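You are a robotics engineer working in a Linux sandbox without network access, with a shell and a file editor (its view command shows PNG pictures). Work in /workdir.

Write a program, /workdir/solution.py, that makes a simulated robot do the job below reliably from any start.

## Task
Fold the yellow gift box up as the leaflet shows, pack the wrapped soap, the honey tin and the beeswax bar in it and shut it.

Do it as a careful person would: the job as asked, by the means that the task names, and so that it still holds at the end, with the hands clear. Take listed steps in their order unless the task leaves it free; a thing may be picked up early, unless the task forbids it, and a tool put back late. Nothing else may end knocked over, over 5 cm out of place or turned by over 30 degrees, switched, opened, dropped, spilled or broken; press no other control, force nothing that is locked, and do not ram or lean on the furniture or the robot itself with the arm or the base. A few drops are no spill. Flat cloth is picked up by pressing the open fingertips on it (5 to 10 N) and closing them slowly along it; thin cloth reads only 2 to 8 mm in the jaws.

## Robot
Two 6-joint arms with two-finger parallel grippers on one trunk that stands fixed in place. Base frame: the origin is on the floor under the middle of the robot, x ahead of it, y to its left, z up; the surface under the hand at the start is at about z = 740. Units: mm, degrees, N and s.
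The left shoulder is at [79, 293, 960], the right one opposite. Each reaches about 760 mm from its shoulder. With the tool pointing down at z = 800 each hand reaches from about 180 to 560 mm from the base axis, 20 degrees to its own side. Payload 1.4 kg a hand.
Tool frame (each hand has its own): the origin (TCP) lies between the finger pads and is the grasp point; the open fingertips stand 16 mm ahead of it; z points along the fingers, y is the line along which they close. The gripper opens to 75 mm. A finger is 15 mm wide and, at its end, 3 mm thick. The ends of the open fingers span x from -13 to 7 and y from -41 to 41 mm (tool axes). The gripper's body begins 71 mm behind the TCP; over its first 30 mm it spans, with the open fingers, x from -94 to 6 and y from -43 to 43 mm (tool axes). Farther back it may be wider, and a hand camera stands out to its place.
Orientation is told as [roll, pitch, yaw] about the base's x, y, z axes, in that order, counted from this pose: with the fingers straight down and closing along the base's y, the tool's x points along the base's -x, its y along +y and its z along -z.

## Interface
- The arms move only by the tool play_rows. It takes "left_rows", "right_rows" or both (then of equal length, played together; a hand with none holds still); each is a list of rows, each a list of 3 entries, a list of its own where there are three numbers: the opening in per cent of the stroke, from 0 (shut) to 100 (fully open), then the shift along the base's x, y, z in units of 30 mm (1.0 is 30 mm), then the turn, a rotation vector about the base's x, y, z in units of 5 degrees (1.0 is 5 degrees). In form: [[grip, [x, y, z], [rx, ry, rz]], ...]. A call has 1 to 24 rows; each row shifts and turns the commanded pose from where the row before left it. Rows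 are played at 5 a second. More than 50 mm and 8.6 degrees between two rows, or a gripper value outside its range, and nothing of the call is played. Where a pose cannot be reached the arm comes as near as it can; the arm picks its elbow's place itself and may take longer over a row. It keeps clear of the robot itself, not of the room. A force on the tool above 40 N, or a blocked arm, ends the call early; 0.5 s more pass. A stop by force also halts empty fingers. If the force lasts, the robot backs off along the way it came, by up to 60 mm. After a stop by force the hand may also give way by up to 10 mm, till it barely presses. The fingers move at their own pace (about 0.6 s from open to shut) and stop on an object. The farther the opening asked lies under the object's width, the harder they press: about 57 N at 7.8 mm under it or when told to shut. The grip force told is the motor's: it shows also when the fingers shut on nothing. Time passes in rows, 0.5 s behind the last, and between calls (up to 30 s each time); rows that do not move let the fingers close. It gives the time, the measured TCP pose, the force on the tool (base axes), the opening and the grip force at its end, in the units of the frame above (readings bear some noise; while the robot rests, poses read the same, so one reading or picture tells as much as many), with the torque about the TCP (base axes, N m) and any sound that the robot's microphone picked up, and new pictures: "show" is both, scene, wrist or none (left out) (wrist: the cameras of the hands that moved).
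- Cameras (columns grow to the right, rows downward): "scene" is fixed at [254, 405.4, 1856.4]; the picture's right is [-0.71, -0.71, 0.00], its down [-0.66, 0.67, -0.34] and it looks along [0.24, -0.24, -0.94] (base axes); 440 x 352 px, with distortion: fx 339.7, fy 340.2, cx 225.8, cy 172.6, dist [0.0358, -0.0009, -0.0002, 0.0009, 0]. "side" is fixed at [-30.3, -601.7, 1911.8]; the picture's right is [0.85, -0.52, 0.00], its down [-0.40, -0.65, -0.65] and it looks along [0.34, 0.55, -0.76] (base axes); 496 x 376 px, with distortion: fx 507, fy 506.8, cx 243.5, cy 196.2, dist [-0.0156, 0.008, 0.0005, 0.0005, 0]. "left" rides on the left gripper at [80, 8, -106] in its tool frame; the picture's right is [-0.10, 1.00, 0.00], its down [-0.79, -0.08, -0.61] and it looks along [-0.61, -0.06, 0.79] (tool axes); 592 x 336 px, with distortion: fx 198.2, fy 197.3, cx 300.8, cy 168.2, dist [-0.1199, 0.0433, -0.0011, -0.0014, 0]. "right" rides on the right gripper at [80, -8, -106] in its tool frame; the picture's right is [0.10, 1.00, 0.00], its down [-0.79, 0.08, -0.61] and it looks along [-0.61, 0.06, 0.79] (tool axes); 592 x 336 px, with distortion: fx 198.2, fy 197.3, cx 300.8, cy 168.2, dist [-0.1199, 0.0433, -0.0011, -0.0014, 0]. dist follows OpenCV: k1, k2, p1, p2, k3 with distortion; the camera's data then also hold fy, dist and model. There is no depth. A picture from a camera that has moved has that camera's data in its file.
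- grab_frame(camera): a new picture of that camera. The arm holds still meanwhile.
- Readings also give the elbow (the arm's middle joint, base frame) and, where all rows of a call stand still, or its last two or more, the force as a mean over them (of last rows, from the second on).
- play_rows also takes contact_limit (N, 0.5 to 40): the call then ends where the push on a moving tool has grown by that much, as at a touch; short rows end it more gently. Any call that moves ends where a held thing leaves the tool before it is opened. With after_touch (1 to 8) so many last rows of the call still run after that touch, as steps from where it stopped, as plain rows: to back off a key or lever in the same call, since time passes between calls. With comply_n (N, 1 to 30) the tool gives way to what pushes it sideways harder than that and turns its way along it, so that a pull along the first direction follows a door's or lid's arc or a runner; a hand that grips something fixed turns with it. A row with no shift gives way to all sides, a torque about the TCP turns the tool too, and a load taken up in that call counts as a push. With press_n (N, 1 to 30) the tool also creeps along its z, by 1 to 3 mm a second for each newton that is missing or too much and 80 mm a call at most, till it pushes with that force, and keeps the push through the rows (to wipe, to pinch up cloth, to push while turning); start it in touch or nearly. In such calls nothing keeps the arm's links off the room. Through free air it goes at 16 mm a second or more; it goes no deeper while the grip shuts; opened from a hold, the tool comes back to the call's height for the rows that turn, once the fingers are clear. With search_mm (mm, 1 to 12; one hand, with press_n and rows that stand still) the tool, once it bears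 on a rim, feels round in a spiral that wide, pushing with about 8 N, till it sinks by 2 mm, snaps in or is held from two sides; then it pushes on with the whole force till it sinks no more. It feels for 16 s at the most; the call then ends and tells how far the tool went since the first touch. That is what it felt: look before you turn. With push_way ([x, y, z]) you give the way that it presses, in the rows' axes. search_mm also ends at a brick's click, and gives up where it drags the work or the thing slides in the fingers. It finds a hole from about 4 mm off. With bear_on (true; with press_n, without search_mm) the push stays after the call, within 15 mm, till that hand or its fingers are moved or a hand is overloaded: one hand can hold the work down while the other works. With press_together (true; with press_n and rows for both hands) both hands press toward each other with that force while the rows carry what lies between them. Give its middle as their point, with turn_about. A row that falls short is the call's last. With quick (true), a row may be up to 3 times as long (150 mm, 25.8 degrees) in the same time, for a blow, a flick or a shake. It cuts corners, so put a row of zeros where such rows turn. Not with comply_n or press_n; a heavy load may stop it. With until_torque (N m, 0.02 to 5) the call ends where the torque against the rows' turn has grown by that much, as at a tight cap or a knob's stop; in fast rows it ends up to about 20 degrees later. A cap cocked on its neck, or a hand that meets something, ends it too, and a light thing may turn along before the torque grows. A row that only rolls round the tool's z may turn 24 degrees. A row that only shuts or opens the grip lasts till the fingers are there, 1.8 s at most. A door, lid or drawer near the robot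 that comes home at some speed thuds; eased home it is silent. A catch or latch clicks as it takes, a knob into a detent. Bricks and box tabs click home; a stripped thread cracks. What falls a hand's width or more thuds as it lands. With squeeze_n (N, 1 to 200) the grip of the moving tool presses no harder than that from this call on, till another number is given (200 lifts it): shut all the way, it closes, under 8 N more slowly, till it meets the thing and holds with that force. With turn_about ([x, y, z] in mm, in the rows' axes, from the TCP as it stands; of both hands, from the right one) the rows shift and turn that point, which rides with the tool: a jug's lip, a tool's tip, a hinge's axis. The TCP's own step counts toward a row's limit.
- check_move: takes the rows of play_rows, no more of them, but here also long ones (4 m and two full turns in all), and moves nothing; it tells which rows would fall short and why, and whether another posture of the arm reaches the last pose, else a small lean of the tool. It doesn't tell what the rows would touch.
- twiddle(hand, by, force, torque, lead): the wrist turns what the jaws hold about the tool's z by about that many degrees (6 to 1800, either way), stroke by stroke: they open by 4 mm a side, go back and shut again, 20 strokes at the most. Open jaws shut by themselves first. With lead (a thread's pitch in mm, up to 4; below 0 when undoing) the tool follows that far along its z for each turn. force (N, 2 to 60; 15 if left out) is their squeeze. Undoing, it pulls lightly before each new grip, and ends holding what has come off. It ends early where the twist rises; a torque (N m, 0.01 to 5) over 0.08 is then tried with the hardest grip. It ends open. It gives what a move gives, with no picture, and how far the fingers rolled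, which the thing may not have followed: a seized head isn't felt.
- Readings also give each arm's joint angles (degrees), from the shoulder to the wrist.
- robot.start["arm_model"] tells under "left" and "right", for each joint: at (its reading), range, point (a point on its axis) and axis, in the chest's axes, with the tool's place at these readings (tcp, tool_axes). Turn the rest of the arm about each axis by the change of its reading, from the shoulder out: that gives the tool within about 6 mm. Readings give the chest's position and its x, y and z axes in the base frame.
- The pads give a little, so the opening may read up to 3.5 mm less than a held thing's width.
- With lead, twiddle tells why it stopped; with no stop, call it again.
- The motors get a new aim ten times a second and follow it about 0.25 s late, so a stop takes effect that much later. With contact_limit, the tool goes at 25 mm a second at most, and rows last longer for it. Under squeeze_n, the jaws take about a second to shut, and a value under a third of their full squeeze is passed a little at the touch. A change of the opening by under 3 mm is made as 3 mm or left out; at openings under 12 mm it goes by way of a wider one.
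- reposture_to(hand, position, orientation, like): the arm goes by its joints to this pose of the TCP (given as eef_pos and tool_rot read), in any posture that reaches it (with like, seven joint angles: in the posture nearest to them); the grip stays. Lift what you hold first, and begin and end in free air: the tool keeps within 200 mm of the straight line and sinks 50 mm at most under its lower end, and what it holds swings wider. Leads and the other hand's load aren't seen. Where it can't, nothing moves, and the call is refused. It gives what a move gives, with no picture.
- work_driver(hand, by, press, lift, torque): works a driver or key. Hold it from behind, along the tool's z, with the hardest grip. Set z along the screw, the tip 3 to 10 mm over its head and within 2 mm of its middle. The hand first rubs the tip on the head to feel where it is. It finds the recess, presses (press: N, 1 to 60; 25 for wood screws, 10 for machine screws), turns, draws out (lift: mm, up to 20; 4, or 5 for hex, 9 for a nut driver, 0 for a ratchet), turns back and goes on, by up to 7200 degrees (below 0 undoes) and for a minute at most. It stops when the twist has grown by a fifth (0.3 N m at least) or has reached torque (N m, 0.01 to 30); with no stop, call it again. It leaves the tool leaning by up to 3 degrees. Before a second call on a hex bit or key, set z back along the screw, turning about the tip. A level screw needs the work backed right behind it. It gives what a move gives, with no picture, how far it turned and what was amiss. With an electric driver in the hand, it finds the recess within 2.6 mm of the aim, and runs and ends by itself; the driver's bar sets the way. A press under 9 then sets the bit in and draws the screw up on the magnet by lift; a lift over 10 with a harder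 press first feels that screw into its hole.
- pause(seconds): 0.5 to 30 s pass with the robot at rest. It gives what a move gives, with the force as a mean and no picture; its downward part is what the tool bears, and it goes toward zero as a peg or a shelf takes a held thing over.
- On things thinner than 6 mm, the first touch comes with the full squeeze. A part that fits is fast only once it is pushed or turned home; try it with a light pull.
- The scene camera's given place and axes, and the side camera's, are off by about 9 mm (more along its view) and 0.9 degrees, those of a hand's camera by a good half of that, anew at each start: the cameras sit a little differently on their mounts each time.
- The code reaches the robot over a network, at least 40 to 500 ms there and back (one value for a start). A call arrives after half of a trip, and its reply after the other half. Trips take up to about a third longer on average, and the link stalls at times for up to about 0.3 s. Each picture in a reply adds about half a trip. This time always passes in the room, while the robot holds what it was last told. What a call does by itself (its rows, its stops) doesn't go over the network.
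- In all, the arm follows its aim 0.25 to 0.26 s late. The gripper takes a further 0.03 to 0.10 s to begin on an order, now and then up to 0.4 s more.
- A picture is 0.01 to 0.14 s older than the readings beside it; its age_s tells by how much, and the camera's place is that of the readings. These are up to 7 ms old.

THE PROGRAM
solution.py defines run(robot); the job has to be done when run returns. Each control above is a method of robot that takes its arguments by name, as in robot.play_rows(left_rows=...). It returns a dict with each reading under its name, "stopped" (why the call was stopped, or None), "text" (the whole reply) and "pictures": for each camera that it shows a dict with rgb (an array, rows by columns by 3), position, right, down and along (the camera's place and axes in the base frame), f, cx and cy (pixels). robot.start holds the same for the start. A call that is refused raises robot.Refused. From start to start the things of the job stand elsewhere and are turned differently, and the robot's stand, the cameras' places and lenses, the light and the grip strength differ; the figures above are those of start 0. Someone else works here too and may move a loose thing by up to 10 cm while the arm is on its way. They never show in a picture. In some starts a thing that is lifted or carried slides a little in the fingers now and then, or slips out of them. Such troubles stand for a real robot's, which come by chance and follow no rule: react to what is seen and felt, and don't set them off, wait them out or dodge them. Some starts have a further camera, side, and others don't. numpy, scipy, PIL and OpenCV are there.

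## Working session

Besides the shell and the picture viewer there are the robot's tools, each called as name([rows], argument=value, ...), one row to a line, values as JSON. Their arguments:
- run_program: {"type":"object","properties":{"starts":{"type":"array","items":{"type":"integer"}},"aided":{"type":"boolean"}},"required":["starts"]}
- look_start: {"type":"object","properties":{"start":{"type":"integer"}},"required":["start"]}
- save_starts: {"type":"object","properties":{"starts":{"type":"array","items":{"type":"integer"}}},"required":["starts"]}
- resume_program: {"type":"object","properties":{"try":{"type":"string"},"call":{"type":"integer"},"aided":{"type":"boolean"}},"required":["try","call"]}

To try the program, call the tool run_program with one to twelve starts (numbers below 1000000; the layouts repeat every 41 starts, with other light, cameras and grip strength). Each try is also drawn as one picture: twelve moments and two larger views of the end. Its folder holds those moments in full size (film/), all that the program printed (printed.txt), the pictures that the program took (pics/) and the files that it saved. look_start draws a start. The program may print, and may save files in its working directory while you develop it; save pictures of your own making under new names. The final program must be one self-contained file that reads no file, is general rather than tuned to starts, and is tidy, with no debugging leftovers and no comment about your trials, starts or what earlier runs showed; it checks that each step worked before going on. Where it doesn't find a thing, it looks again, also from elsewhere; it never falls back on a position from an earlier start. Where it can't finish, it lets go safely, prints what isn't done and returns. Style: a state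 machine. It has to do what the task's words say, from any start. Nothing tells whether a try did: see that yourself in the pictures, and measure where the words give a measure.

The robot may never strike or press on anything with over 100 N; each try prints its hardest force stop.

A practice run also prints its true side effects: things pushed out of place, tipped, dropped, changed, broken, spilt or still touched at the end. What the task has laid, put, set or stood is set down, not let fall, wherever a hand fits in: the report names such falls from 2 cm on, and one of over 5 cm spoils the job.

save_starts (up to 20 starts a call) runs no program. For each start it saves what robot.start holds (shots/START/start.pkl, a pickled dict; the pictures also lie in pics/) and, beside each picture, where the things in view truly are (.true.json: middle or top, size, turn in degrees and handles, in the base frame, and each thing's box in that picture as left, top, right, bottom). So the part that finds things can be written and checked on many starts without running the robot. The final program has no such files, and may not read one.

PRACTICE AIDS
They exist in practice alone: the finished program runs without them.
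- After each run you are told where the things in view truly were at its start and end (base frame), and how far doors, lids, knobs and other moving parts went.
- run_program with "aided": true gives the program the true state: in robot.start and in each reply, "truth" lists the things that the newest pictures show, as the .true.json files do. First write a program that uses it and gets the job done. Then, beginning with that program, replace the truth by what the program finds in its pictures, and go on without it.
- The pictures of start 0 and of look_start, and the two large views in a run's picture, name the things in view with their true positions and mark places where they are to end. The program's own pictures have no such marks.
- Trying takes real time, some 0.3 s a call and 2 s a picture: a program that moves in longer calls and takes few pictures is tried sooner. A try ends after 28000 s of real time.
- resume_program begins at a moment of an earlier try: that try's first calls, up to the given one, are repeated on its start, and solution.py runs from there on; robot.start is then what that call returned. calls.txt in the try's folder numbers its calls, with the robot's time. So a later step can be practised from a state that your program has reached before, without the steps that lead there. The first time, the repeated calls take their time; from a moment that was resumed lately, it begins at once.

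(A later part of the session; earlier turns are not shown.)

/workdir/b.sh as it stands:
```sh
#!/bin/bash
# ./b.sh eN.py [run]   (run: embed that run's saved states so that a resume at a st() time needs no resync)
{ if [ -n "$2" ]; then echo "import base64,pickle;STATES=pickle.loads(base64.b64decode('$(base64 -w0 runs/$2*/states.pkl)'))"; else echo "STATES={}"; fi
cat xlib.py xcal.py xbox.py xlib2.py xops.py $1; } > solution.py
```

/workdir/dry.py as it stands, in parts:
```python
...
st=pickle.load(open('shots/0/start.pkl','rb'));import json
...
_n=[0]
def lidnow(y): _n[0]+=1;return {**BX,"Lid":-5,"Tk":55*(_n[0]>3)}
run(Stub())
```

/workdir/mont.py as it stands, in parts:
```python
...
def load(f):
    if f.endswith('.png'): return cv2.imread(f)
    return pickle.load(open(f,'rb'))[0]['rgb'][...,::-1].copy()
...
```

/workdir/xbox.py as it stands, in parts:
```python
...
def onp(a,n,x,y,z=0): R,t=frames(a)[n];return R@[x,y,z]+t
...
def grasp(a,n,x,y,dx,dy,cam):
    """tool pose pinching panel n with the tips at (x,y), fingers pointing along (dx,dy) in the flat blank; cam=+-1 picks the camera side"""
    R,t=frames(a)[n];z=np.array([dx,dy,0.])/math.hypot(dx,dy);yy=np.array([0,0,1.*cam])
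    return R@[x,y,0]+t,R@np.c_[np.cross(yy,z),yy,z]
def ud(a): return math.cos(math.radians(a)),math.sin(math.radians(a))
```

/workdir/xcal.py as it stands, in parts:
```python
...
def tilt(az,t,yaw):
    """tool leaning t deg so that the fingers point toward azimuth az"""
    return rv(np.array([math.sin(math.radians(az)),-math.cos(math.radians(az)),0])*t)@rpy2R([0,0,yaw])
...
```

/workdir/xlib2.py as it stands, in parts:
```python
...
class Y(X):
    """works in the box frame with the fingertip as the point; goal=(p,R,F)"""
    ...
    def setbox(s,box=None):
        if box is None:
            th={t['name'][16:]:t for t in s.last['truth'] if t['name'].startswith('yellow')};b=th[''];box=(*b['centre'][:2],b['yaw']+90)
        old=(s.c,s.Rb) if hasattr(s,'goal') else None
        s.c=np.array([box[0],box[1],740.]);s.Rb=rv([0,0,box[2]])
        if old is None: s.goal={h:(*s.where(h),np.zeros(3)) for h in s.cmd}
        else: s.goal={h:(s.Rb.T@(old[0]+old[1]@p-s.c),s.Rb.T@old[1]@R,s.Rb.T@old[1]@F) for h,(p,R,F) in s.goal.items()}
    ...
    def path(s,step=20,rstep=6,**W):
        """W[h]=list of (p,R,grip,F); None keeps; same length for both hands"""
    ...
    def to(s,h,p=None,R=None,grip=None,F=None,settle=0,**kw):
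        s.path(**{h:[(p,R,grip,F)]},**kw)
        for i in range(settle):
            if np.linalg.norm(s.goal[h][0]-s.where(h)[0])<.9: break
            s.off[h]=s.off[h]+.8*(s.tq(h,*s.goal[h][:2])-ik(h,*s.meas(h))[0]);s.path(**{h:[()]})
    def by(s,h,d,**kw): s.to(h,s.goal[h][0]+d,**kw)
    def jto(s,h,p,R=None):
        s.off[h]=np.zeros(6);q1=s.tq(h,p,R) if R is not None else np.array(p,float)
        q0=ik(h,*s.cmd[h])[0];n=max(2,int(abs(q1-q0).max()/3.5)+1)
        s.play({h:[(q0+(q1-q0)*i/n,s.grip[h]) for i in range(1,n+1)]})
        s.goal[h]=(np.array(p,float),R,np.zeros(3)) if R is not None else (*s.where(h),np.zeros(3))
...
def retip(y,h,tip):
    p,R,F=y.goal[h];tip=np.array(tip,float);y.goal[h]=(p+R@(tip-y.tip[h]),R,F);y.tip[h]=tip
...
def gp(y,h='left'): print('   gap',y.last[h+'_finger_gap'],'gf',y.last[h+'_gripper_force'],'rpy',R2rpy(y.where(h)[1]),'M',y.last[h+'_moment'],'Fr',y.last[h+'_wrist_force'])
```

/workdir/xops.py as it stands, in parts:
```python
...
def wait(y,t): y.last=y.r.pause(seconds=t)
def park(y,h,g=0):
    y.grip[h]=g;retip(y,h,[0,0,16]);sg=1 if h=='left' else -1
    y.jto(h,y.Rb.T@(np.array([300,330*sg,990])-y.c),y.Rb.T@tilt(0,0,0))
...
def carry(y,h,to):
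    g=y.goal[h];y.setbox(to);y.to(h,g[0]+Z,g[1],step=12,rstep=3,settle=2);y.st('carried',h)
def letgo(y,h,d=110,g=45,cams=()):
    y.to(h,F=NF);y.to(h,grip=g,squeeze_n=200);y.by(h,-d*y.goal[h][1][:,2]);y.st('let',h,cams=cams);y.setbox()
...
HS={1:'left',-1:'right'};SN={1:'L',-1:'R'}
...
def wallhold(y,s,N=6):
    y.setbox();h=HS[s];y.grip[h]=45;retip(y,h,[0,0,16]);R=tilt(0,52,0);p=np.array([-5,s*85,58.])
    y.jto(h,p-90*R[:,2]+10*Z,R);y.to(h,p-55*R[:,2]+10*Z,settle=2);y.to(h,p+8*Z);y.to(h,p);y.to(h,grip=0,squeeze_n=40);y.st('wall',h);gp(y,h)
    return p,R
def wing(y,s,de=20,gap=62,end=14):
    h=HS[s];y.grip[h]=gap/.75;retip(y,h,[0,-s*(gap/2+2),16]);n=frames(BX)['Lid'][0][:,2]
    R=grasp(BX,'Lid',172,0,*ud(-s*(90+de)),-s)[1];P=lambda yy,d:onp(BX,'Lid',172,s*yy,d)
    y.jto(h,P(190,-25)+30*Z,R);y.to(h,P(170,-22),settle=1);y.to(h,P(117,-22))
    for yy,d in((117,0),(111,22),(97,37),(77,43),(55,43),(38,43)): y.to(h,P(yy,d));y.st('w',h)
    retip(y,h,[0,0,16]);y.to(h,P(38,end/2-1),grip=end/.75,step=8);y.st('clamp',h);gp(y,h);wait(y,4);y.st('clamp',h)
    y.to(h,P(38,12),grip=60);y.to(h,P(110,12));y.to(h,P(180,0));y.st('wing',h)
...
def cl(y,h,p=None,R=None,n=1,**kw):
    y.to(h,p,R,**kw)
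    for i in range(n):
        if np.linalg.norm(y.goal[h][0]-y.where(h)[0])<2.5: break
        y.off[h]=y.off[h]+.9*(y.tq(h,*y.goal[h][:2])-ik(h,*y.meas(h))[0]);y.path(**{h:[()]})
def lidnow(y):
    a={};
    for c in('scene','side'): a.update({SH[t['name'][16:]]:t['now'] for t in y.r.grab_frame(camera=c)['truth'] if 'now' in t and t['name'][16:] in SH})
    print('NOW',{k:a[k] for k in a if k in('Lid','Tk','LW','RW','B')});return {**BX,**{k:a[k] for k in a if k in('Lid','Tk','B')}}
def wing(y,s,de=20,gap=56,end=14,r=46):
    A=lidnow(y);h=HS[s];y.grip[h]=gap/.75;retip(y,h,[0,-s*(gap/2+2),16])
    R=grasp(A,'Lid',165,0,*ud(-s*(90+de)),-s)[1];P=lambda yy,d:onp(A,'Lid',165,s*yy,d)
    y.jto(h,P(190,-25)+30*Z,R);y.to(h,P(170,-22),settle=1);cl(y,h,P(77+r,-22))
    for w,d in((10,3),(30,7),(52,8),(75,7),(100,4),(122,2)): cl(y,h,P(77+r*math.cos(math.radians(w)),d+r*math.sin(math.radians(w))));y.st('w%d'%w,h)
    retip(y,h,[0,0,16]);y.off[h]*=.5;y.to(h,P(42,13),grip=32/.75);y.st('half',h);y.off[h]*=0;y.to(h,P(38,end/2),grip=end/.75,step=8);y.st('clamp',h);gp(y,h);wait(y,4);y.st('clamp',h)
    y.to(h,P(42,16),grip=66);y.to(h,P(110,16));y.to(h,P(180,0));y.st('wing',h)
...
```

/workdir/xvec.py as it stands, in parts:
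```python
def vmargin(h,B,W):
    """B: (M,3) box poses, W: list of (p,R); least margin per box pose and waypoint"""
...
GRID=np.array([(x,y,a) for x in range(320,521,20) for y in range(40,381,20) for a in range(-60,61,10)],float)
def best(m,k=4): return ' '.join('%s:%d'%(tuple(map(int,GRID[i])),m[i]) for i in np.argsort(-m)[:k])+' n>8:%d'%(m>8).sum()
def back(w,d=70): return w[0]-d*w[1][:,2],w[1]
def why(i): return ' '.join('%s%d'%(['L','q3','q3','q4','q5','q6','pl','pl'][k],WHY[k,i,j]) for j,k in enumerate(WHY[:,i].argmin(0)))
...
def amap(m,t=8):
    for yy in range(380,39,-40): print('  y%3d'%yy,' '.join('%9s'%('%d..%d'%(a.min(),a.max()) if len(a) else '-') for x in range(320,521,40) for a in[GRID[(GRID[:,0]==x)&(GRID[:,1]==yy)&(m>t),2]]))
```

```bash
cd /workdir; cut -c1-220 runs/050_start0/printed.txt | sed 's/LI=.*LW/LW/; s/RFe.*RW/RW/' | head -36; ls runs/050_start0/film
```

```text
restored
NOW {'LW': 95.4, 'B': 90.2, 'Lid': -11.6, 'RW': 94.4}
736.9_tk r [ 75.4 -48.3 192.1] goal [ 74.4 -50.  189.7] F [ 0.2  0.8 -0.3] B=89.8 F=89.5 LW=95.4 Lid=-13.4 RI=99.4 RT=79.9 RW=94.4 Tk=2.7 (460, 174, 741, -11, 0)
   gap 2.2 gf 35.1 rpy [ 28.  -65.6  64.2] M [-0.03, 0.05, 0.02] Fr [2.0, 0.2, 0.7]
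738.6_tk30 r [ 61.2 -48.2 192. ] goal [ 65.1 -50.  189.1] F [ 3.5  5.8 -2.5] B=89.5 F=89.5 LW=95.4 Lid=-9.8 RI=99.4 RT=79.9 RW=94.4 Tk=25.8 (460, 174, 741, -11, 0)
740.3_tk60 r [ 53.3 -47.  186. ] goal [ 57.4 -50.  183.9] F [ 4.7  6.3 -1.7] B=89.0 F=89.5 LW=95.4 Lid=-9.3 RI=99.4 RT=79.9 RW=94.4 Tk=56.6 (460, 175, 742, -10, 0)
742.2_tk95 r [ 50.  -45.5 173.1] goal [ 53. -50. 174.] F [-0.  -1.4  0.7] B=88.9 F=89.5 LW=95.4 Lid=-10.0 RI=99.4 RT=79.9 RW=94.4 Tk=93.0 (460, 175, 742, -10, 0)
746.9_tk100 r [ 50.2 -45.7 173.1] goal [ 53. -50. 174.] F [ 0.1 -1.3  0.6] B=88.9 F=89.5 LW=95.4 Lid=-9.9 RI=99.4 RT=79.9 RW=94.4 Tk=93.1 (461, 175, 741, -10, 0)
752.8_let r [  39.7 -113.7  202.5] goal [  40.4 -114.9  204.1] F [-1.  -1.8  0.9] B=89.1 F=89.5 LW=95.4 Lid=-10.9 RI=99.4 RT=79.9 RW=94.4 Tk=53.0 (460, 175, 741, -10, 0)
NOW {'LW': 95.4, 'RW': 94.4, 'B': 89.1, 'Lid': -10.9, 'Tk': 53.0}
770.2_tk r [ 52.1 -53.2 184.1] goal [ 54.5 -53.  193. ] F [0.9 1.5 0.8] B=88.8 F=89.5 LW=95.4 Lid=-11.3 RI=99.4 RT=79.9 RW=94.4 Tk=75.9 (461, 173, 743, -10, 1)
   gap 2.2 gf 34.8 rpy [ 79.3  24.5 -21.9] M [0.05, 0.06, 0.02] Fr [-0.8, -0.1, 0.1]
774.6_let l [-78.1  85.5 120.8] goal [-82.1  85.5 119.6] F [-0.9  0.1  0.9] F=89.5 LW=95.4 Lid=-10.8 RI=99.4 RO=89.7 RT=79.9 RW=94.4 Tk=75.3 (461, 173, 743, -10, 1)
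779.1_steer r [  6.7 -52.2 169.2] goal [  5.7 -53.  169.2] F [-0.7 -1.   0.4] B=90.9 F=89.5 LT=81.3 LW=95.4 Lid=10.3 RW=94.4 Tk=83.5 (463, 172, 742, -6, 1)
NOW {'RW': 94.4, 'Tk': 83.5, 'Lid': 10.3, 'LW': 95.4, 'B': 90.9}
782.4_steer r [ -5.5 -52.6 157.7] goal [ -7.1 -53.  152.9] F [-0.5 -1.2 -3.3] B=91.1 F=89.5 LT=81.3 LW=95.4 Lid=36.2 RW=94.4 Tk=83.3 (473, 160, 754, 7, 8)
NOW {'RW': 94.4, 'Tk': 83.1, 'Lid': 36.5, 'LW': 95.4, 'B': 91.1}
786.1_steer r [-22.1 -54.9 128.3] goal [-19.4 -53.  134.2] F [ 1.1  1.6 -0.5] B=91.0 F=89.5 LT=81.8 LW=95.4 Lid=50.4 RW=94.3 Tk=91.3 (478, 163, 751, -4, 7)
NOW {'RW': 94.3, 'Tk': 91.3, 'Lid': 50.3, 'B': 91.0, 'LW': 95.4}
788.9_steer r [-28.  -50.9 120.4] goal [-27.7 -53.  118.6] F [ 0.9  0.3 -1.7] B=91.0 F=89.5 LT=81.9 LW=95.4 Lid=62.3 RW=94.1 Tk=93.6 (480, 160, 761, -4, 12)
NOW {'RW': 94.1, 'Tk': 93.6, 'Lid': 62.3, 'B': 91.0, 'LW': 95.4}
791.6_steer r [-33.4 -51.9 114.7] goal [-33. -53. 107.] F [ 1.9  3.4 -3.4] B=91.0 F=90.0 LT=82.0 LW=95.4 Lid=67.1 RW=94.0 Tk=93.6 (480, 159, 767, -5, 15)
NOW {'RW': 94.0, 'Tk': 93.6, 'Lid': 67.1, 'B': 91.0, 'LW': 95.4}
794.1_steer r [-38.5 -47.5 109. ] goal [-39.9 -53.   93.6] F [ 2.3  4.5 -6.8] B=91.0 F=90.1 LT=82.1 LW=95.4 Lid=67.1 RW=93.9 Tk=93.7 (484, 165, 769, -6, 15)
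NOW {'RW': 93.9, 'Tk': 93.7, 'Lid': 67.1, 'B': 91.0, 'LW': 95.4}
800.7_touch l [ -6.9  25.1 123.4] goal [-16.2  25.  115.9] F [ 0.3 -0.3 -2. ] B=91.0 F=90.1 LT=82.1 LW=95.4 Lid=67.2 RW=94.0 Tk=93.7 (484, 166, 768, -6, 15)
802.0_open r [-36.4 -56.   82.4] goal [-39.9 -53.   93.6] F [ 0.6  1.2 -1.6] B=91.0 F=90.1 LW=95.4 Lid=64.8 RW=94.0 Tk=85.0 (480, 182, 744, -4, 3)
803.5_away r [ -38.7 -123.9   92. ] goal [ -35.8 -118.8  117.2] F [ 0.1 -2.4  1.1] LW=95.4 Lid=59.8 RW=94.0 Tk=85.8 (466, 119, 746, -2, 5)
804.5_press l [-29.   26.2  99.7] goal [-21.8  25.  104.6] F [ 1.4 -0.2 -2.3] LW=95.4 Lid=59.8 RW=94.0 Tk=85.8 (466, 119, 746, -2, 5)
805.4_press l [-30.   26.5  90.3] goal [-25.6  25.   92.6] F [ 1.4 -0.4 -2.9] LW=95.4 Lid=60.3 RW=94.0 Tk=85.6 (465, 118, 746, -3, 5)
806.2_press l [-29.7  27.3  80.4] goal [-27.4  25.   80.1] F [ 2.  -0.6 -4.2] LW=95.4 Lid=61.7 RW=94.0 Tk=85.4 (463, 115, 745, -4, 3)
814.2_pressed l [-30.4  27.4  78.3] goal [-27.4  25.   80.1] F [ 0.1 -0.6 -7.6] LW=95.4 Lid=61.3 RW=94.0 Tk=86.2 (462, 115, 744, -4, 2)
817.3_free l [-27.8  25.8 157.9] goal [-27.4  25.  160.1] F [-0.1 -0.1  0.4] F=90.1 LW=95.4 Lid=61.2 RW=94.0 Tk=86.6 (462, 114, 743, -5, 2)
828.0_free l [-27.5  25.7 158.2] goal [-27.4  25.  160.1] F [-0.2 -0.1  0.4] F=90.1 LW=95.4 Lid=61.2 RW=94.0 Tk=86.7 (462, 114, 743, -5, 2)
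832.3_end l [-185.7  125.1  247.6] goal [-185.8  126.7  250. ] F [0.  0.1 2.7] B=91.0 F=90.1 LW=95.4 Lid=61.1 RW=94.0 Tk=86.8 (462, 114, 743, -5, 2)
NOW {'RW': 94.0, 'Tk': 86.8, 'Lid': 61.1, 'B': 91.0, 'LW': 95.4}
00_626s.png
01_660s.png
02_698s.png
03_753s.png
04_779s.png
05_783s.png
06_786s.png
07_789s.png
08_792s.png
09_833s.png
10_833s.png
11_834s.png
```

View /workdir/runs/050_start0/film.png

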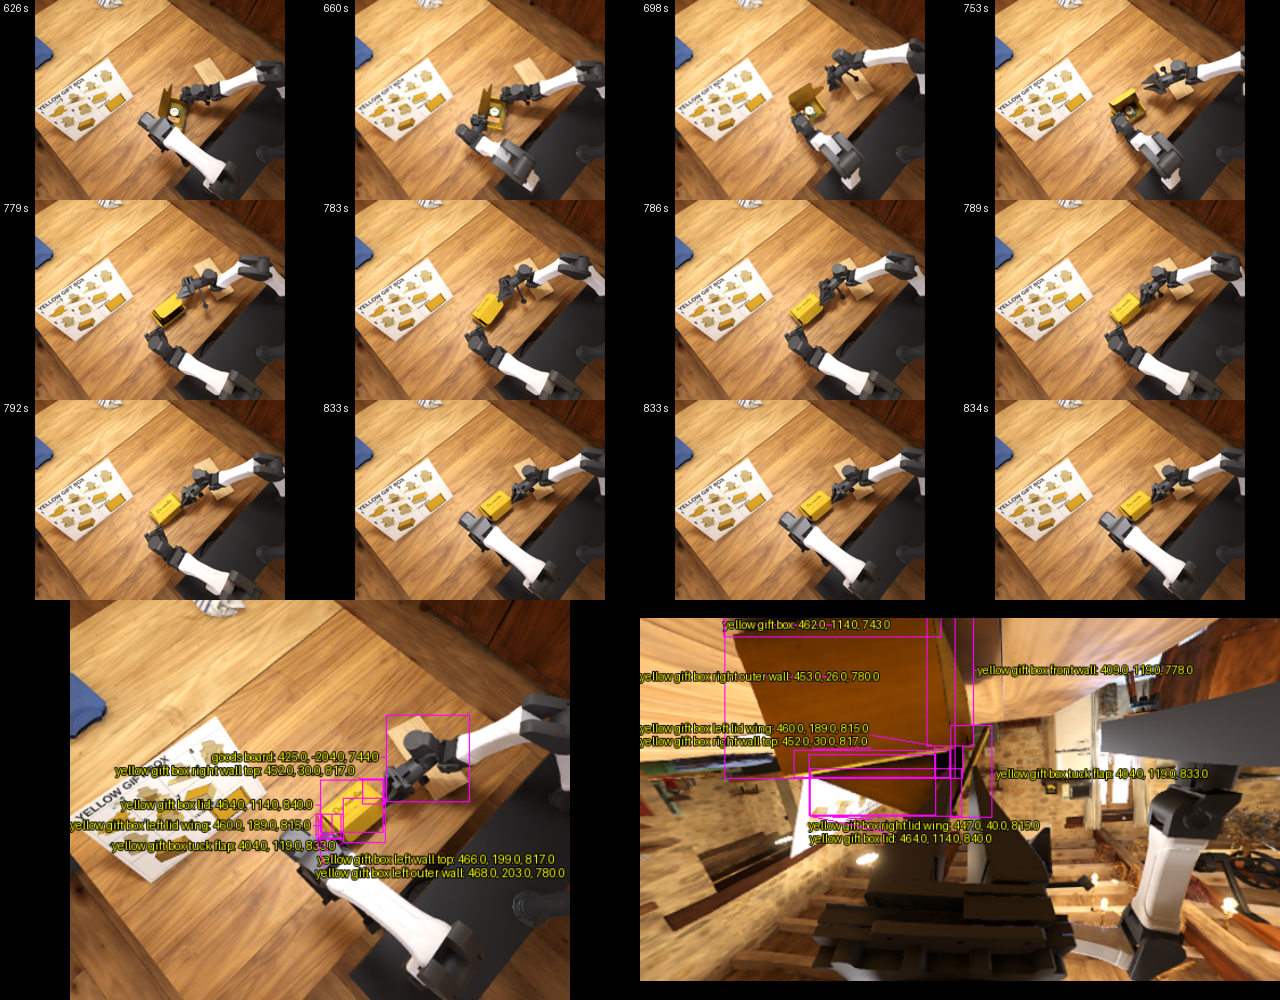

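```bash
cd /workdir
cat > o8.py <<'E'
exec(open('xlib.py').read());exec(open('xcal.py').read());exec(open('xbox.py').read());exec(open('xvec.py').read())
BX={'F':89,'B':89,'Lid':-11}
for h,s in(('left',1),('right',-1)):
  for cam in(1,-1):
    for ga in(-10,0,10,20):
        W=[grasp({**BX,'Tk':T},'Tk',224+24,s*55,*ud(-s*(90+ga)),cam) for T in(0,40,80,115,145)];W=[back(W[0])]+W+[back(W[3])]
        m=vmargin(h,GRID,W).min(1);print(h,cam,ga,best(m,3),why(m.argmax()))
        if (m>5).sum()>60: amap(m,5)
def V(s,L,T,phi,cam,r=42,yy=30):
    A={**BX,'Lid':L,'Tk':T};a=onp(A,'Lid',224-r,s*yy,-1.5);b=onp(A,'Tk',224+r,s*yy,-1.5);u=(a-b)/np.linalg.norm(a-b);bis=np.array([u[2],0,-u[0]])
    z=math.cos(math.radians(phi))*bis+math.sin(math.radians(phi))*np.array([0,-s,0]);y=u*cam*-s*-1;x=np.cross(y,z)
    return (a+b)/2,np.c_[x,y,z]
for h,s in(('right',-1),):
  for cam in(1,-1):
    for phi in(30,45,60,70):
        W=[V(s,L,T,phi,cam) for L,T in((-11,88),(-5,122),(30,122),(62,122))];W=[back(W[0])]+W
        m=vmargin(h,GRID,W).min(1);print('V',h,cam,phi,'camz',W[3][1][2,0].round(2),best(m,3),why(m.argmax()))
        if (m>5).sum()>60: amap(m,5)
E
python3 o8.py
```

```text
left 1 -10 (320, 280, 30):-43 (320, 320, 40):-43 (320, 300, 30):-43 n>8:0 q4-36 q4-43 q4-42 q4-37 q4-28 q4-18 q4-36
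left 1 0 (320, 220, 40):-15 (320, 180, 30):-17 (340, 280, 50):-18 n>8:0 q4-7 q4-4 q4-7 q4-11 q4-13 q6-14 q4-15
left 1 10 (520, 80, 10):-7 (500, 80, 10):-8 (520, 160, 20):-11 n>8:0 q40 q6-7 q64 q514 q514 q4-4 q43
left 1 20 (520, 40, 10):-12 (520, 60, 10):-15 (500, 40, 10):-16 n>8:0 L13 q6-3 q65 q619 q47 q4-12 q4-1
left -1 -10 (500, 40, 40):-22 (520, 40, 40):-22 (520, 60, 40):-23 n>8:0 q4-22 q4-8 q4-11 q4-8 q4-1 q6-22 q4-6
left -1 0 (520, 280, 50):-15 (520, 360, 50):-15 (520, 340, 50):-15 n>8:0 q50 q59 q511 q40 q4-9 q6-15 q4-11
left -1 10 (520, 40, 10):-12 (520, 40, 20):-14 (520, 60, 10):-15 n>8:0 q58 q512 q518 q523 q40 q4-12 q4-7
left -1 20 (520, 40, 10):-24 (520, 60, 10):-26 (500, 40, 10):-28 n>8:0 q3-11 L11 q529 q431 q4-6 q4-24 q4-17
right 1 -10 (420, 380, -60):-9 (420, 360, -60):-10 (420, 340, -60):-10 n>8:0 pl-2 q423 pl19 pl14 pl12 q6-9 pl-8
right 1 0 (380, 200, 20):-15 (420, 220, -40):-15 (480, 260, -20):-15 n>8:0 q5-1 q58 q59 q44 q4-4 q6-15 q4-5
right 1 10 (440, 140, 10):0 (500, 80, 0):-1 (440, 160, 10):-1 n>8:0 L1 L10 q520 q525 q410 q40 q43
right 1 20 (360, 260, 10):-3 (520, 140, -10):-3 (380, 240, 10):-4 n>8:0 L8 L3 q545 q437 q49 q4-3 q4-3
right -1 -10 (500, 340, -10):-42 (360, 380, 0):-42 (520, 360, -10):-42 n>8:0 q6-41 q6-42 q6-42 L-24 L-22 L-18 q3-11
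right -1 0 (320, 140, 20):-49 (440, 200, 20):-49 (440, 220, 20):-49 n>8:0 q4-37 q6-49 q6-34 q55 q55 q55 q4-46
right -1 10 (420, 60, 10):-5 (400, 60, 10):-8 (340, 120, 20):-9 n>8:0 q4-5 q6-4 q65 q513 q513 q4-4 q42
right -1 20 (420, 120, 10):-6 (340, 180, 20):-8 (500, 60, 0):-8 n>8:0 L6 q6-6 q63 q618 q412 q4-6 q42
V right 1 30 camz -0.5 (340, 80, -60):32 (360, 80, -60):32 (320, 80, -60):31 n>8:163 q532 q539 q356 q459 L36
  y380         -         -         -         -         -         -
  y340         -         -         -         -         -         -
  y300         -         -         -         -         -         -
  y260         -         -         -         -         -         -
  y220  -30..-30         -         -         -         -         -
  y180  -50..-30  -40..-40  -40..-40         -         -         -
  y140  -60..-30  -60..-40  -50..-40  -50..-50         -         -
  y100  -60..-30  -60..-40  -60..-40  -60..-50  -50..-50         -
  y 60  -60..-30  -60..-40  -60..-40  -60..-50  -60..-50  -60..-60
V right 1 45 camz -0.71 (420, 100, -60):42 (440, 100, -60):41 (420, 120, -60):41 n>8:434 q542 q548 q358 q371 q542
  y380         -         -         -         -         -         -
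  y340         -         -         -         -         -         -
  y300  -30..-20  -30..-30         -         -         -         -
  y260  -40..-20  -40..-30  -40..-30  -40..-40         -         -
  y220  -50..-20  -50..-20  -50..-30  -50..-40  -40..-40         -
  y180  -60..-20  -60..-20  -60..-30  -60..-30  -50..-40  -50..-50
  y140  -60..-20  -60..-20  -60..-30  -60..-30  -60..-40  -60..-40
  y100  -60..-20  -60..-20  -60..-30  -60..-30  -60..-40  -60..-40
  y 60  -60..-20  -60..-30  -60..-30  -60..-30  -60..-40  -60..-40
V right 1 60 camz -0.87 (480, 180, -50):50 (480, 160, -50):48 (460, 180, -50):47 n>8:664 q450 q452 q465 L59 L50
  y380  -30..-20         -         -         -         -         -
  y340  -30..-20  -40..-20  -30..-30         -         -         -
  y300  -30..-10  -50..-20  -50..-20  -40..-30  -40..-40         -
  y260    -30..0  -60..-10  -60..-20  -50..-20  -50..-30  -50..-40
  y220    -30..0  -60..-10  -60..-10  -60..-20  -60..-30  -60..-40
  y180    -30..0  -60..-10  -60..-10  -60..-20  -60..-20  -60..-30
  y140    -30..0  -60..-10  -60..-10  -60..-20  -60..-20  -60..-30
  y100  -30..-10  -60..-10  -60..-10  -60..-20  -60..-20  -60..-30
  y 60  -30..-10  -60..-10  -60..-20  -60..-20  -60..-20  -60..-30
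V right 1 70 camz -0.94 (520, 180, -40):45 (500, 220, -40):44 (520, 200, -40):43 n>8:749 q545 L48 L53 q457 q446
  y380  -20..-10  -30..-20  -30..-30         -         -         -
  y340  -20..-10  -40..-10  -40..-20  -40..-30  -40..-40         -
  y300    -20..0  -40..-10  -60..-10  -50..-20  -50..-30  -40..-40
  y260   -20..10    -40..0  -60..-10  -60..-20  -60..-20  -60..-30
  y220   -20..10    -40..0    -60..0  -60..-10  -60..-20  -60..-30
  y180   -20..10    -40..0    -60..0  -60..-10  -60..-10  -60..-20
  y140    -20..0    -40..0    -60..0  -60..-10  -60..-10  -60..-20
  y100    -10..0    -40..0  -60..-10  -60..-10  -60..-10  -60..-20
  y 60    -10..0  -40..-10  -60..-10  -60..-10  -60..-20  -60..-20
V right -1 30 camz 0.5 (320, 260, -60):-20 (320, 240, -60):-21 (320, 220, -60):-21 n>8:0 q6-5 q6-2 q6-15 q6-20 q6-17
V right -1 45 camz 0.71 (380, 40, -10):-19 (320, 100, 0):-20 (360, 40, -10):-21 n>8:0 q4-19 q6-6 q6-16 q6-19 q6-11
V right -1 60 camz 0.87 (360, 40, 0):-13 (340, 40, 0):-15 (380, 60, 0):-17 n>8:0 q4-12 q6-6 q6-13 q6-12 q6-2
V right -1 70 camz 0.94 (320, 40, 10):-13 (340, 60, 10):-15 (320, 60, 10):-16 n>8:0 q4-13 q60 q6-6 q6-5 q63
```

```bash
cd /workdir; cat > o8.py <<'E'
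exec(open('xlib.py').read());exec(open('xcal.py').read());exec(open('xbox.py').read());exec(open('xvec.py').read())
BX={'F':89,'B':89,'Lid':-11}
for h,s in(('left',1),('right',-1)):
  for Le in(-50,-65):
   for cam in(-s,):
    for ga in(0,15,30,45):
        W=[grasp({**BX,'Lid':L,'Tk':T},'Tk',224+24,s*55,*ud(-s*(90+ga)),cam) for L,T in((-11,0),(-15,50),(-30,100),(Le,145),(-15,88))];W=[back(W[0])]+W+[back(W[-1])]
        m=vmargin(h,GRID,W).min(1);print(h,Le,cam,ga,best(m,3),why(m.argmax()))
        if (m>5).sum()>60 and Le==-65: amap(m,5)
E
python3 o8.py
```

```text
left -50 -1 0 (520, 40, 20):8 (520, 60, 20):7 (500, 60, 20):6 n>8:1 q510 q518 q521 q415 q411 q412 q48
left -50 -1 15 (520, 40, 10):5 (500, 40, 10):5 (500, 60, 10):5 n>8:0 L5 q515 q524 q528 q49 q426 q520
left -50 -1 30 (520, 40, 20):-1 (520, 60, 20):-2 (520, 80, 20):-3 n>8:0 L17 L23 q552 q428 q4-1 q423 q419
left -50 -1 45 (520, 40, 30):-5 (520, 40, 60):-5 (520, 40, 40):-6 n>8:0 L14 L19 q364 q434 q4-5 q430 q325
left -65 -1 0 (520, 40, 20):8 (520, 60, 20):7 (500, 60, 20):6 n>8:1 q510 q518 q521 q415 q414 q412 q48
left -65 -1 15 (520, 80, 20):13 (520, 60, 20):13 (520, 40, 20):13 n>8:27 q513 q518 q529 q423 q413 q419 q418
left -65 -1 30 (520, 40, 20):13 (520, 60, 20):12 (520, 80, 20):10 n>8:8 L17 L23 q552 q428 q413 q423 q419
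left -65 -1 45 (520, 40, 60):17 (500, 40, 60):15 (520, 60, 60):14 n>8:27 q458 q567 q362 q537 q417 q533 q524
right -50 1 0 (520, 340, -40):23 (520, 340, -50):23 (480, 360, -50):23 n>8:543 q431 L37 L39 q437 q623 q437 q424
right -50 1 15 (460, 300, -20):24 (340, 360, -10):24 (440, 320, -20):24 n>8:531 L49 L24 L43 q440 q624 q438 q427
right -50 1 30 (420, 300, -30):23 (520, 240, -40):23 (400, 320, -30):23 n>8:317 L48 L27 L40 pl48 q623 pl41 pl29
right -50 1 45 (440, 240, -40):20 (520, 180, -50):20 (460, 220, -40):20 n>8:144 L31 L21 L26 q533 q620 q530 q524
right -65 1 0 (460, 380, -40):28 (500, 340, -50):27 (520, 320, -60):27 n>8:538 q433 L33 L31 L30 L28 L28 q428
  y380    -20..0    -30..0  -40..-10  -50..-20  -60..-30  -50..-40
  y340   -20..10    -30..0    -40..0  -50..-10  -60..-20  -60..-30
  y300   -20..20   -30..10    -40..0    -50..0  -60..-10  -60..-20
  y260     0..20   -10..20   -40..10    -50..0  -60..-10  -60..-10
  y220     0..20     0..20   -10..10   -20..10    -60..0  -60..-10
  y180    10..10     0..10   -10..10   -10..10    -30..0    -60..0
  y140    10..10    10..10     0..10    -10..0    -20..0    -30..0
  y100         -         -      0..0    -10..0    -10..0    -20..0
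  y 60         -         -      0..0         -  -10..-10  -20..-10
right -65 1 15 (500, 300, -40):33 (480, 320, -40):33 (520, 280, -50):32 n>8:708 q460 L37 L40 L42 q433 L40 q433
  y380    -30..0  -40..-10  -50..-20  -50..-30  -40..-40         -
  y340    -30..0    -40..0  -60..-10  -60..-20  -60..-30  -50..-40
  y300   -30..10    -40..0    -60..0  -60..-10  -60..-20  -60..-30
  y260   -30..10   -40..10    -60..0  -60..-10  -60..-10  -60..-20
  y220   -10..20   -30..10   -60..10    -60..0  -60..-10  -60..-20
  y180     0..20   -10..10   -20..10    -60..0  -60..-10  -60..-10
  y140    10..20     0..10   -10..10    -20..0    -60..0  -60..-10
  y100    10..10     0..10   -10..10    -20..0    -30..0  -60..-10
  y 60         -    10..10      0..0    -10..0  -20..-10  -40..-10
right -65 1 30 (520, 220, -50):35 (460, 280, -40):33 (500, 220, -50):33 n>8:623 L62 L41 L39 q544 q435 q541 q535
  y380  -30..-20  -40..-30         -         -         -         -
  y340  -30..-10  -40..-20  -50..-20  -40..-30  -40..-40         -
  y300    -20..0  -40..-10  -60..-20  -60..-20  -50..-30  -50..-40
  y260    -20..0    -40..0  -60..-10  -60..-20  -60..-30  -60..-40
  y220   -20..10    -40..0  -60..-10  -60..-10  -60..-20  -60..-30
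  y180   -20..10    -40..0    -60..0  -60..-10  -60..-20  -60..-30
  y140    10..10    -10..0    -60..0  -60..-10  -60..-10  -60..-20
  y100    10..10     0..10    -60..0  -60..-10  -60..-10  -60..-20
  y 60         -         -      0..0  -60..-10  -60..-10  -60..-20
right -65 1 45 (480, 140, -40):30 (500, 120, -40):29 (460, 160, -40):29 n>8:443 L39 L33 L55 q543 q430 q539 q532
  y380         -         -         -         -         -         -
  y340         -         -         -         -         -         -
  y300  -20..-20  -40..-30  -40..-40         -         -         -
  y260  -20..-10  -40..-20  -50..-30  -50..-40         -         -
  y220  -20..-10  -50..-10  -50..-20  -50..-30  -50..-40  -50..-50
  y180    -20..0  -50..-10  -50..-20  -60..-20  -60..-30  -60..-40
  y140    -20..0  -50..-10  -60..-10  -60..-20  -60..-30  -60..-40
  y100         -    -60..0  -60..-10  -60..-20  -60..-30  -60..-30
  y 60         -  -60..-40  -60..-10  -60..-20  -60..-20  -60..-30
```

```bash
cd /workdir; cat >> xops.py <<'E'
def tuck1(y,ga=15):
    A=lidnow(y);h='right';y.grip[h]=70;retip(y,h,[0,0,16]);G=lambda L,T:grasp({**A,'Lid':L,'Tk':T},'Tk',224+24,-52,*ud(90+ga),1);L0=A['Lid']
    p,R=G(L0,0);y.jto(h,p-80*R[:,2],R);y.to(h,p-45*R[:,2],settle=1);cl(y,h,p);y.to(h,grip=0,squeeze_n=40);y.st('tk',h);gp(y,h)
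    for L,T in((-15,50),(-25,90),(-38,120),(-52,146)): cl(y,h,*G(L,T));y.st('tk%d'%T,h)
    wait(y,5);y.st('tk100',h);y.off[h]*=0
    y.path(right=[G(L,T) for L,T in((-30,115),(-10,92),(5,86))]);y.st('fw',h);wait(y,2);y.to(h,*G(-8,86));letgo(y,h,70,40)
def V(s,L,T,phi=55,r=42,yy=30):
    A={**BX,'Lid':L,'Tk':T};a=onp(A,'Lid',224-r,s*yy,-1.5);b=onp(A,'Tk',224+r,s*yy,-1.5);g=np.linalg.norm(a-b);u=(a-b)/g;bis=np.array([u[2],0,-u[0]])
    z=math.cos(math.radians(phi))*bis+math.sin(math.radians(phi))*np.array([0,-s,0]);yv=u*s
    return (a+b)/2,np.c_[np.cross(yv,z),yv,z],g
def vclose(y,s):
    A=lidnow(y);h=HS[s];y.grip[h]=100;retip(y,h,[7,0,16]);L0,T0=A['Lid'],A['Tk']
    p,R,g=V(s,L0,T0);y.jto(h,p-90*R[:,2],R);y.to(h,p-55*R[:,2],settle=1);cl(y,h,p);y.st('astride',h)
    for L,T in((L0+3,100),(L0+6,112),(L0+10,122)): p,R,g=V(s,L,T);y.to(h,p,R,grip=g/.75,squeeze_n=200);y.st('V%d'%T,h);gp(y,h)
    letgo(y,HS[-s],100);y.by(HS[-s],[0,-s*80,40])
    for L in(15,30,42,52,62): p,R,g=V(s,L,122);y.to(h,p,R,F=-2*Z);y.st('L%d'%L,h);lidnow(y)
    retip(y,h,[7,s*g/2,16]);R=V(s,29,122)[1];y.tip[h]=np.array([7,s*37.5,16]);y.to(h,None,R,grip=100);y.st('open',h)
    for L in(70,80,90): y.to(h,onp({**BX,'Lid':L},'Lid',224-35,s*25,-1.5),F=-Z*(L-50)/6);y.st('press',h)
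    y.to(h,F=-15*Z);wait(y,4);y.st('pressed',h);y.to(h,F=NF);y.by(h,80*Z);y.st('free',h);wait(y,10);y.st('free',h)
E
cat > e28.py <<'E'
def run(robot):
    y=Y(robot);y.setbox();y.grip['right']=0;y.goal['right']=(np.array([-5,-85,58.]),tilt(0,52,0),NF)
    carry(y,'right',(450,205,-18));letgo(y,'right',100);y.by('right',[0,-150,40]);p,R=wallhold(y,1);y.to('left',F=-6*Z)
    tuck1(y);wing(y,-1);park(y,'right')
    y.to('left',F=NF);carry(y,'left',(420,150,33));letgo(y,'left',100);y.by('left',[0,150,40]);wallhold(y,-1);y.to('right',F=-6*Z)
    wing(y,1);vclose(y,1)
    park(y,'left');y.st('end',cams=['left','scene']);lidnow(y)
E
./b.sh e28.py 047; sed -i 's/"Tk":55\*(_n\[0\]>3)/"Tk":87*(_n[0]>1)/' dry.py; grep -n "^346 " runs/047*/calls.txt; python3 dry.py 625.7 2>&1 | tail -30 | cut -c1-200;python3 -c "
import pickle;print(sorted(pickle.load(open('/workdir/runs/047_start0/states.pkl','rb'))))"
```

```text
346:346 627.9 s play_rows
Traceback (most recent call last):
  File "/workdir/dry.py", line 26, in <module>
    run(Stub())
    ~~~^^^^^^^^
  File "<string>", line 524, in run
  File "/workdir/dry.py", line 21, in ni
    global YY;YY=s;oi(s,*a)
                   ~~^^^^^^
  File "<string>", line 182, in __init__
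AttributeError: 'Stub' object has no attribute 'reposture_to'
[517.5, 520.5, 524.5, 539.5, 551.0, 556.1, 569.2, 582.9, 588.6, 599.5, 610.5, 615.5, 623.7, 627.9, 640.6, 641.7, 642.9, 644.0, 645.1, 646.1, 647.0, 651.6, 656.2, 663.1, 667.2, 683.5, 697.1, 698.2, 699.3, 700.4, 701.5, 702.4, 703.9, 708.5, 713.2, 720.7, 730.2, 736.0, 753.6, 757.8, 761.4, 763.1, 764.9, 766.2, 767.3, 768.2, 774.0, 774.9, 776.4, 777.4, 778.2, 779.2, 787.2, 790.2, 800.9, 805.2]
```

```bash
cd /workdir; python3 dry.py 627.9 2>&1 | tail -30 | cut -c1-200
cat > o8.py <<'E'
exec(open('xlib.py').read());exec(open('xcal.py').read());exec(open('xbox.py').read());exec(open('xvec.py').read())
BX={'F':89,'B':89,'Lid':-11}
s=open('xops.py').read();exec(s[s.index('def V('):s.index('def vclose')])
for h,s in(('left',1),):
    for phi in(45,55,70):
        W=[V(s,L,T,phi)[:2] for L,T in((-11,88),(-5,122),(30,122),(62,122))];W=[back(W[0])]+W
        m=vmargin(h,GRID,W).min(1);print('V',h,phi,'camz',W[3][1][2,0].round(2),best(m,3),why(m.argmax()))
        if (m>5).sum()>10: amap(m,5)
E
python3 o8.py
```

```text
restored
. carried . let . wall . tk . tk50 . tk90 . tk120 . tk146 . tk100 . fw . let . w10 . w30 . w52 . w75 . w100 . w122 . half . clamp . clamp . wing . carried . let . wall . w10 . w30 . w52 . w75 . w100 .
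UNREACH left [ 74.1  89.4 181.8] [-19.1  47.9  70.4  93.5  22.6 -65.6]
. astride . V100 . V112 . V122 . let . L15 . L30 . L42 . L52 . L62 . open . press . press . press . pressed . free . free . end 
V left 45 camz -0.71 (520, 40, 60):25 (500, 40, 60):24 (480, 40, 60):24 n>8:182 q525 q530 q550 q366 q556
  y380         -         -         -         -         -         -
  y340         -         -         -         -         -         -
  y300         -         -         -         -         -         -
  y260         -         -         -         -         -         -
  y220         -         -         -    60..60    60..60         -
  y180    60..60    60..60    60..60    60..60    60..60    60..60
  y140    50..60    50..60    50..60    50..60    50..60    60..60
  y100    40..60    40..60    50..60    50..60    50..60    50..60
  y 60    40..60    40..60    40..60    40..60    50..60    50..60
V left 55 camz -0.82 (520, 40, 60):29 (500, 40, 60):28 (480, 40, 60):28 n>8:226 q529 q536 q552 q354 q353
  y380         -         -         -         -         -         -
  y340         -         -         -         -         -         -
  y300         -         -         -         -         -         -
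  y260         -         -         -    60..60    60..60    60..60
  y220         -         -         -    60..60    60..60    60..60
  y180         -         -    60..60    50..60    50..60    50..60
  y140    60..60    60..60    40..60    50..60    50..60    50..60
  y100    50..60    40..60    40..60    40..60    40..60    40..60
  y 60    40..60    30..60    30..60    30..60    40..60    40..60
V left 70 camz -0.94 (520, 40, 60):26 (500, 40, 60):24 (520, 60, 60):23 n>8:173 q429 q430 q438 q439 q426
  y380         -         -         -         -         -         -
  y340         -         -         -         -    60..60    60..60
  y300         -         -         -         -    60..60    60..60
  y260         -         -         -         -    50..50    50..60
  y220         -         -         -         -    50..50    50..60
  y180         -         -         -         -    40..60    40..60
  y140         -         -         -         -    40..60    40..60
  y100         -         -    60..60    30..60    30..60    30..60
  y 60         -         -    20..60    20..60    30..60    30..60
```

```bash
cd /workdir; sed -i 's/(420,150,33)/(455,125,45)/' e28.py; ./b.sh e28.py 047;python3 dry.py 627.9 2>&1 | tail -30 | cut -c1-300
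```

```text
restored
. carried . let . wall . tk . tk50 . tk90 . tk120 . tk146 . tk100 . fw . let . w10 . w30 . w52 . w75 . w100 . w122 . half . clamp . clamp . wing . carried . let . wall . w10 . w30 . w52 . w75 . w100 . w122 . half . clamp . clamp . wing . astride . V100 . V112 . V122 . let . L15 . L30 . L42 . L52 . L
```

resume_program(try="047_start0", call=346, aided=true)

```text
start 0: the program crashed; ended at 746 s after 71 calls; force stops 0; side effects: none; picture: runs/051_start0/film.png
truly, at the start (base frame, mm): yellow gift box middle [371.0, 201.0, 741.0], turned -100.0 degrees; wrapped soap middle [510.0, -228.0, 756.0], turned -108.0 degrees; yellow gift box inside top [375.0, 200.0, 743.0], turned -100.0 degrees; honey tin middle [338.0, -181.0, 757.0], turned -105.0 degrees; beeswax bar middle [425.0, -204.0, 756.0], turned -101.0 degrees; goods board middle [425.0, -204.0, 744.0], turned -105.0 degrees; yellow gift box front wall middle [284.0, 216.0, 741.0], turned to 0.0 degrees (shut 90.0, open 0.0); yellow gift box back wall middle [458.0, 186.0, 741.0], turned to -0.0 degrees (shut 90.0, open 0.0); yellow gift box right outer wall middle [349.0, 78.0, 741.0], turned to -0.0 degrees (shut 90.0, open 0.0); yellow gift box right front ear middle [267.0, 110.0, 741.0], turned to -0.0 degrees (shut 90.0, open 0.0); yellow gift box right back ear middle [437.0, 80.0, 741.0], turned to 0.0 degrees (shut 90.0, open 0.0); yellow gift box left front ear middle [304.0, 322.0, 741.0], turned to -0.0 degrees (shut 90.0, open 0.0); yellow gift box left outer wall middle [392.0, 324.0, 741.0], turned to -0.0 degrees (shut 90.0, open 0.0); yellow gift box right wall top middle [342.0, 39.0, 741.0], turned to 0.0 degrees (shut 90.0, open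 0.0); yellow gift box left back ear middle [474.0, 292.0, 741.0], turned to 0.0 degrees (shut 90.0, open 0.0); yellow gift box left wall top middle [399.0, 363.0, 741.0], turned to 0.0 degrees (shut 90.0, open 0.0)
truly, at the end (base frame, mm): yellow gift box middle [455.0, 121.0, 741.0], turned -44.0 degrees; wrapped soap middle [472.0, 108.0, 751.0], turned -136.0 degrees; yellow gift box inside top [458.0, 124.0, 743.0], turned -44.0 degrees; honey tin middle [464.0, 110.0, 769.0], turned -123.0 degrees; beeswax bar middle [434.0, 139.0, 751.0], turned -133.0 degrees; yellow gift box left wall top middle [394.0, 180.0, 815.0], turned to 80.6 degrees (shut 90.0, open 0.0); yellow gift box left inner wall middle [397.0, 178.0, 780.0], turned to 98.7 degrees (shut 90.0, open 0.0); yellow gift box left outer wall middle [392.0, 182.0, 778.0], turned to 89.7 degrees (shut 90.0, open 0.0); yellow gift box front wall middle [419.0, 84.0, 778.0], turned to 89.5 degrees (shut 90.0, open 0.0); yellow gift box left lid wing middle [425.0, 239.0, 862.0], turned to 1.0 degrees (shut 90.0, open 0.0); yellow gift box tuck flap middle [489.0, 156.0, 926.0], turned to 77.7 degrees (shut 90.0, open 0.0); yellow gift box lid middle [500.0, 167.0, 863.0], turned to -16.3 degrees (shut 90.0, open 0.0); yellow gift box back wall middle [491.0, 157.0, 778.0], turned to 90.5 degrees (shut 90.0, open 0.0); yellow gift box right wall top middle [516.0, 61.0, 815.0], turned to 79.7 degrees (shut 90.0, open 0.0); yellow gift box right lid wing middle [535.0, 96.0, 869.0], turned to 94.7 degrees (shut 90.0, open 0.0); yellow gift box right inner wall middle [513.0, 64.0, 780.0], turned to 99.6 degrees (shut 90.0, open 0.0)
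truly, parts that move: yellow gift box front wall turns from 90 (shut) to 0 (open) degrees: 0 at the start, 0 to 89.5 on the way, 89.5 at the end; yellow gift box back wall turns from 90 (shut) to 0 (open) degrees: -0 at the start, -0 to 91.1 on the way, 90.5 at the end; yellow gift box right outer wall turns from 90 (shut) to 0 (open) degrees: -0 at the start, -0 to 90 on the way, 89.7 at the end; yellow gift box right front ear turns from 90 (shut) to 0 (open) degrees: -0 at the start, -0 to 89.5 on the way, 89.5 at the end; yellow gift box right back ear turns from 90 (shut) to 0 (open) degrees: 0 at the start, 0 to 0 on the way, 0 at the end; yellow gift box left front ear turns from 90 (shut) to 0 (open) degrees: -0 at the start, -0 to -0 on the way, -0 at the end; yellow gift box left outer wall turns from 90 (shut) to 0 (open) degrees: -0 at the start, -0 to 90.3 on the way, 89.7 at the end; yellow gift box right wall top turns from 90 (shut) to 0 (open) degrees: 0 at the start, 0 to 81.4 on the way, 79.7 at the end
117. ] goal [ 48.6 -42.  117. ] F [ 0.3  3.2 -1.8] F=89.5 LI=98.5 LO=89.8 LT=81.8 LW=1.0 Lid=-17.2 RI=99.6 RO=89.7 RT=79.7 RW=137.5 Tk=81.5 (452, 205, 741, -18, 0)
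716.4_clamp r [ 55.7 -42.2 115. ] goal [ 54.4 -38.  115.5] F [ 0.1  2.4 -1.1] B=90.8 F=89.5 LI=98.6 LO=89.9 LT=81.8 LW=1.0 Lid=-15.7 RI=99.6 RT=79.7 RW=161.9 Tk=80.0 (452, 205, 742, -18, 0)
   gap 14.9 gf 0.0 rpy [ 37.5 -65.1  55. ] M [0.13, 0.0, -0.08] Fr [-8.9, -6.2, 1.9]
721.0_clamp r [ 55.3 -41.3 115.7] goal [ 54.4 -38.  115.5] F [ 0.1  1.9 -0.9] B=90.7 F=89.5 LI=98.6 LO=89.9 LT=81.8 LW=1.0 Lid=-15.0 RI=99.6 RT=79.7 RW=165.4 Tk=77.8 (451, 205, 742, -19, 0)
725.5_wing r [  63.3 -180.5  111.4] goal [  61.1 -180.   113.7] F [-0.   0.9 -0.3] B=90.6 F=89.5 LI=98.6 LO=89.8 LT=81.7 LW=1.0 Lid=-16.2 RI=99.6 RO=89.7 RT=79.7 RW=95.1 (452, 205, 741, -18, 0)
741.8_carried l [-5.7 82.9 59.6] goal [-5.5 85.2 59. ] F [-0.2  0.5 -0.3] B=90.6 F=89.5 LI=99.5 LO=89.9 LT=80.8 LW=1.0 Lid=-16.2 RFe=89.5 RI=99.6 RT=79.7 Tk=77.7 (455, 121, 742, 46, 0)
745.7_let l [-82.7  88.5 117.4] goal [-84.3  83.9 120.6] F [-1.1 -0.   0.9] B=90.5 F=89.5 LI=98.7 LO=89.7 LT=80.6 LW=1.0 Lid=-16.3 RFe=89.5 RT=79.7 RW=94.7 Tk=77.7 (455, 121, 741, 46, 0)
Traceback (most recent call last):
  File "solution.py", line 527, in run
    y.to('left',F=NF);carry(y,'left',(455,125,45));letgo(y,'left',100);y.by('left',[0,150,40]);wallhold(y,-1);y.to('right',F=-6*Z)
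                                                                       ~~~~^^^^^^^^^^^^^^^^^^^
  File "solution.py", line 235, in by
    def by(s,h,d,**kw): s.to(h,s.goal[h][0]+d,**kw)
                        ~~~~^^^^^^^^^^^^^^^^^^^^^^^
  File "solution.py", line 231, in to
    s.path(**{h:[(p,R,grip,F)]},**kw)
    ~~~~~~^^^^^^^^^^^^^^^^^^^^^^^^^^^
  File "solution.py", line 227, in path
    Q[h].append((s.tq(h,g[0]+(t[0]-g[0])*a,rv(logR(t[1]@g[1].T)*a)@g[1],g[2]+(t[2]-g[2])*a)+s.off[h],s.grip[h]))
                 ~~~~^^^^^^^^^^^^^^^^^^^^^^^^^^^^^^^^^^^^^^^^^^^^^^^^^^^^^^^^^^^^^^^^^^^^^^
  File "solution.py", line 200, in tq
    if m<0 or ik(h,*fk(h,q))[1]<0: raise RuntimeError('UNREACH %s %s %s'%(h,p,q))
                                   ^^^^^^^^^^^^^^^^^^^^^^^^^^^^^^^^^^^^^^^^^^^^^^
RuntimeError: UNREACH left [-80.  238.1 160.6] [ 61.8 -10.3 137.2  73.9 135.9 120.1]
```

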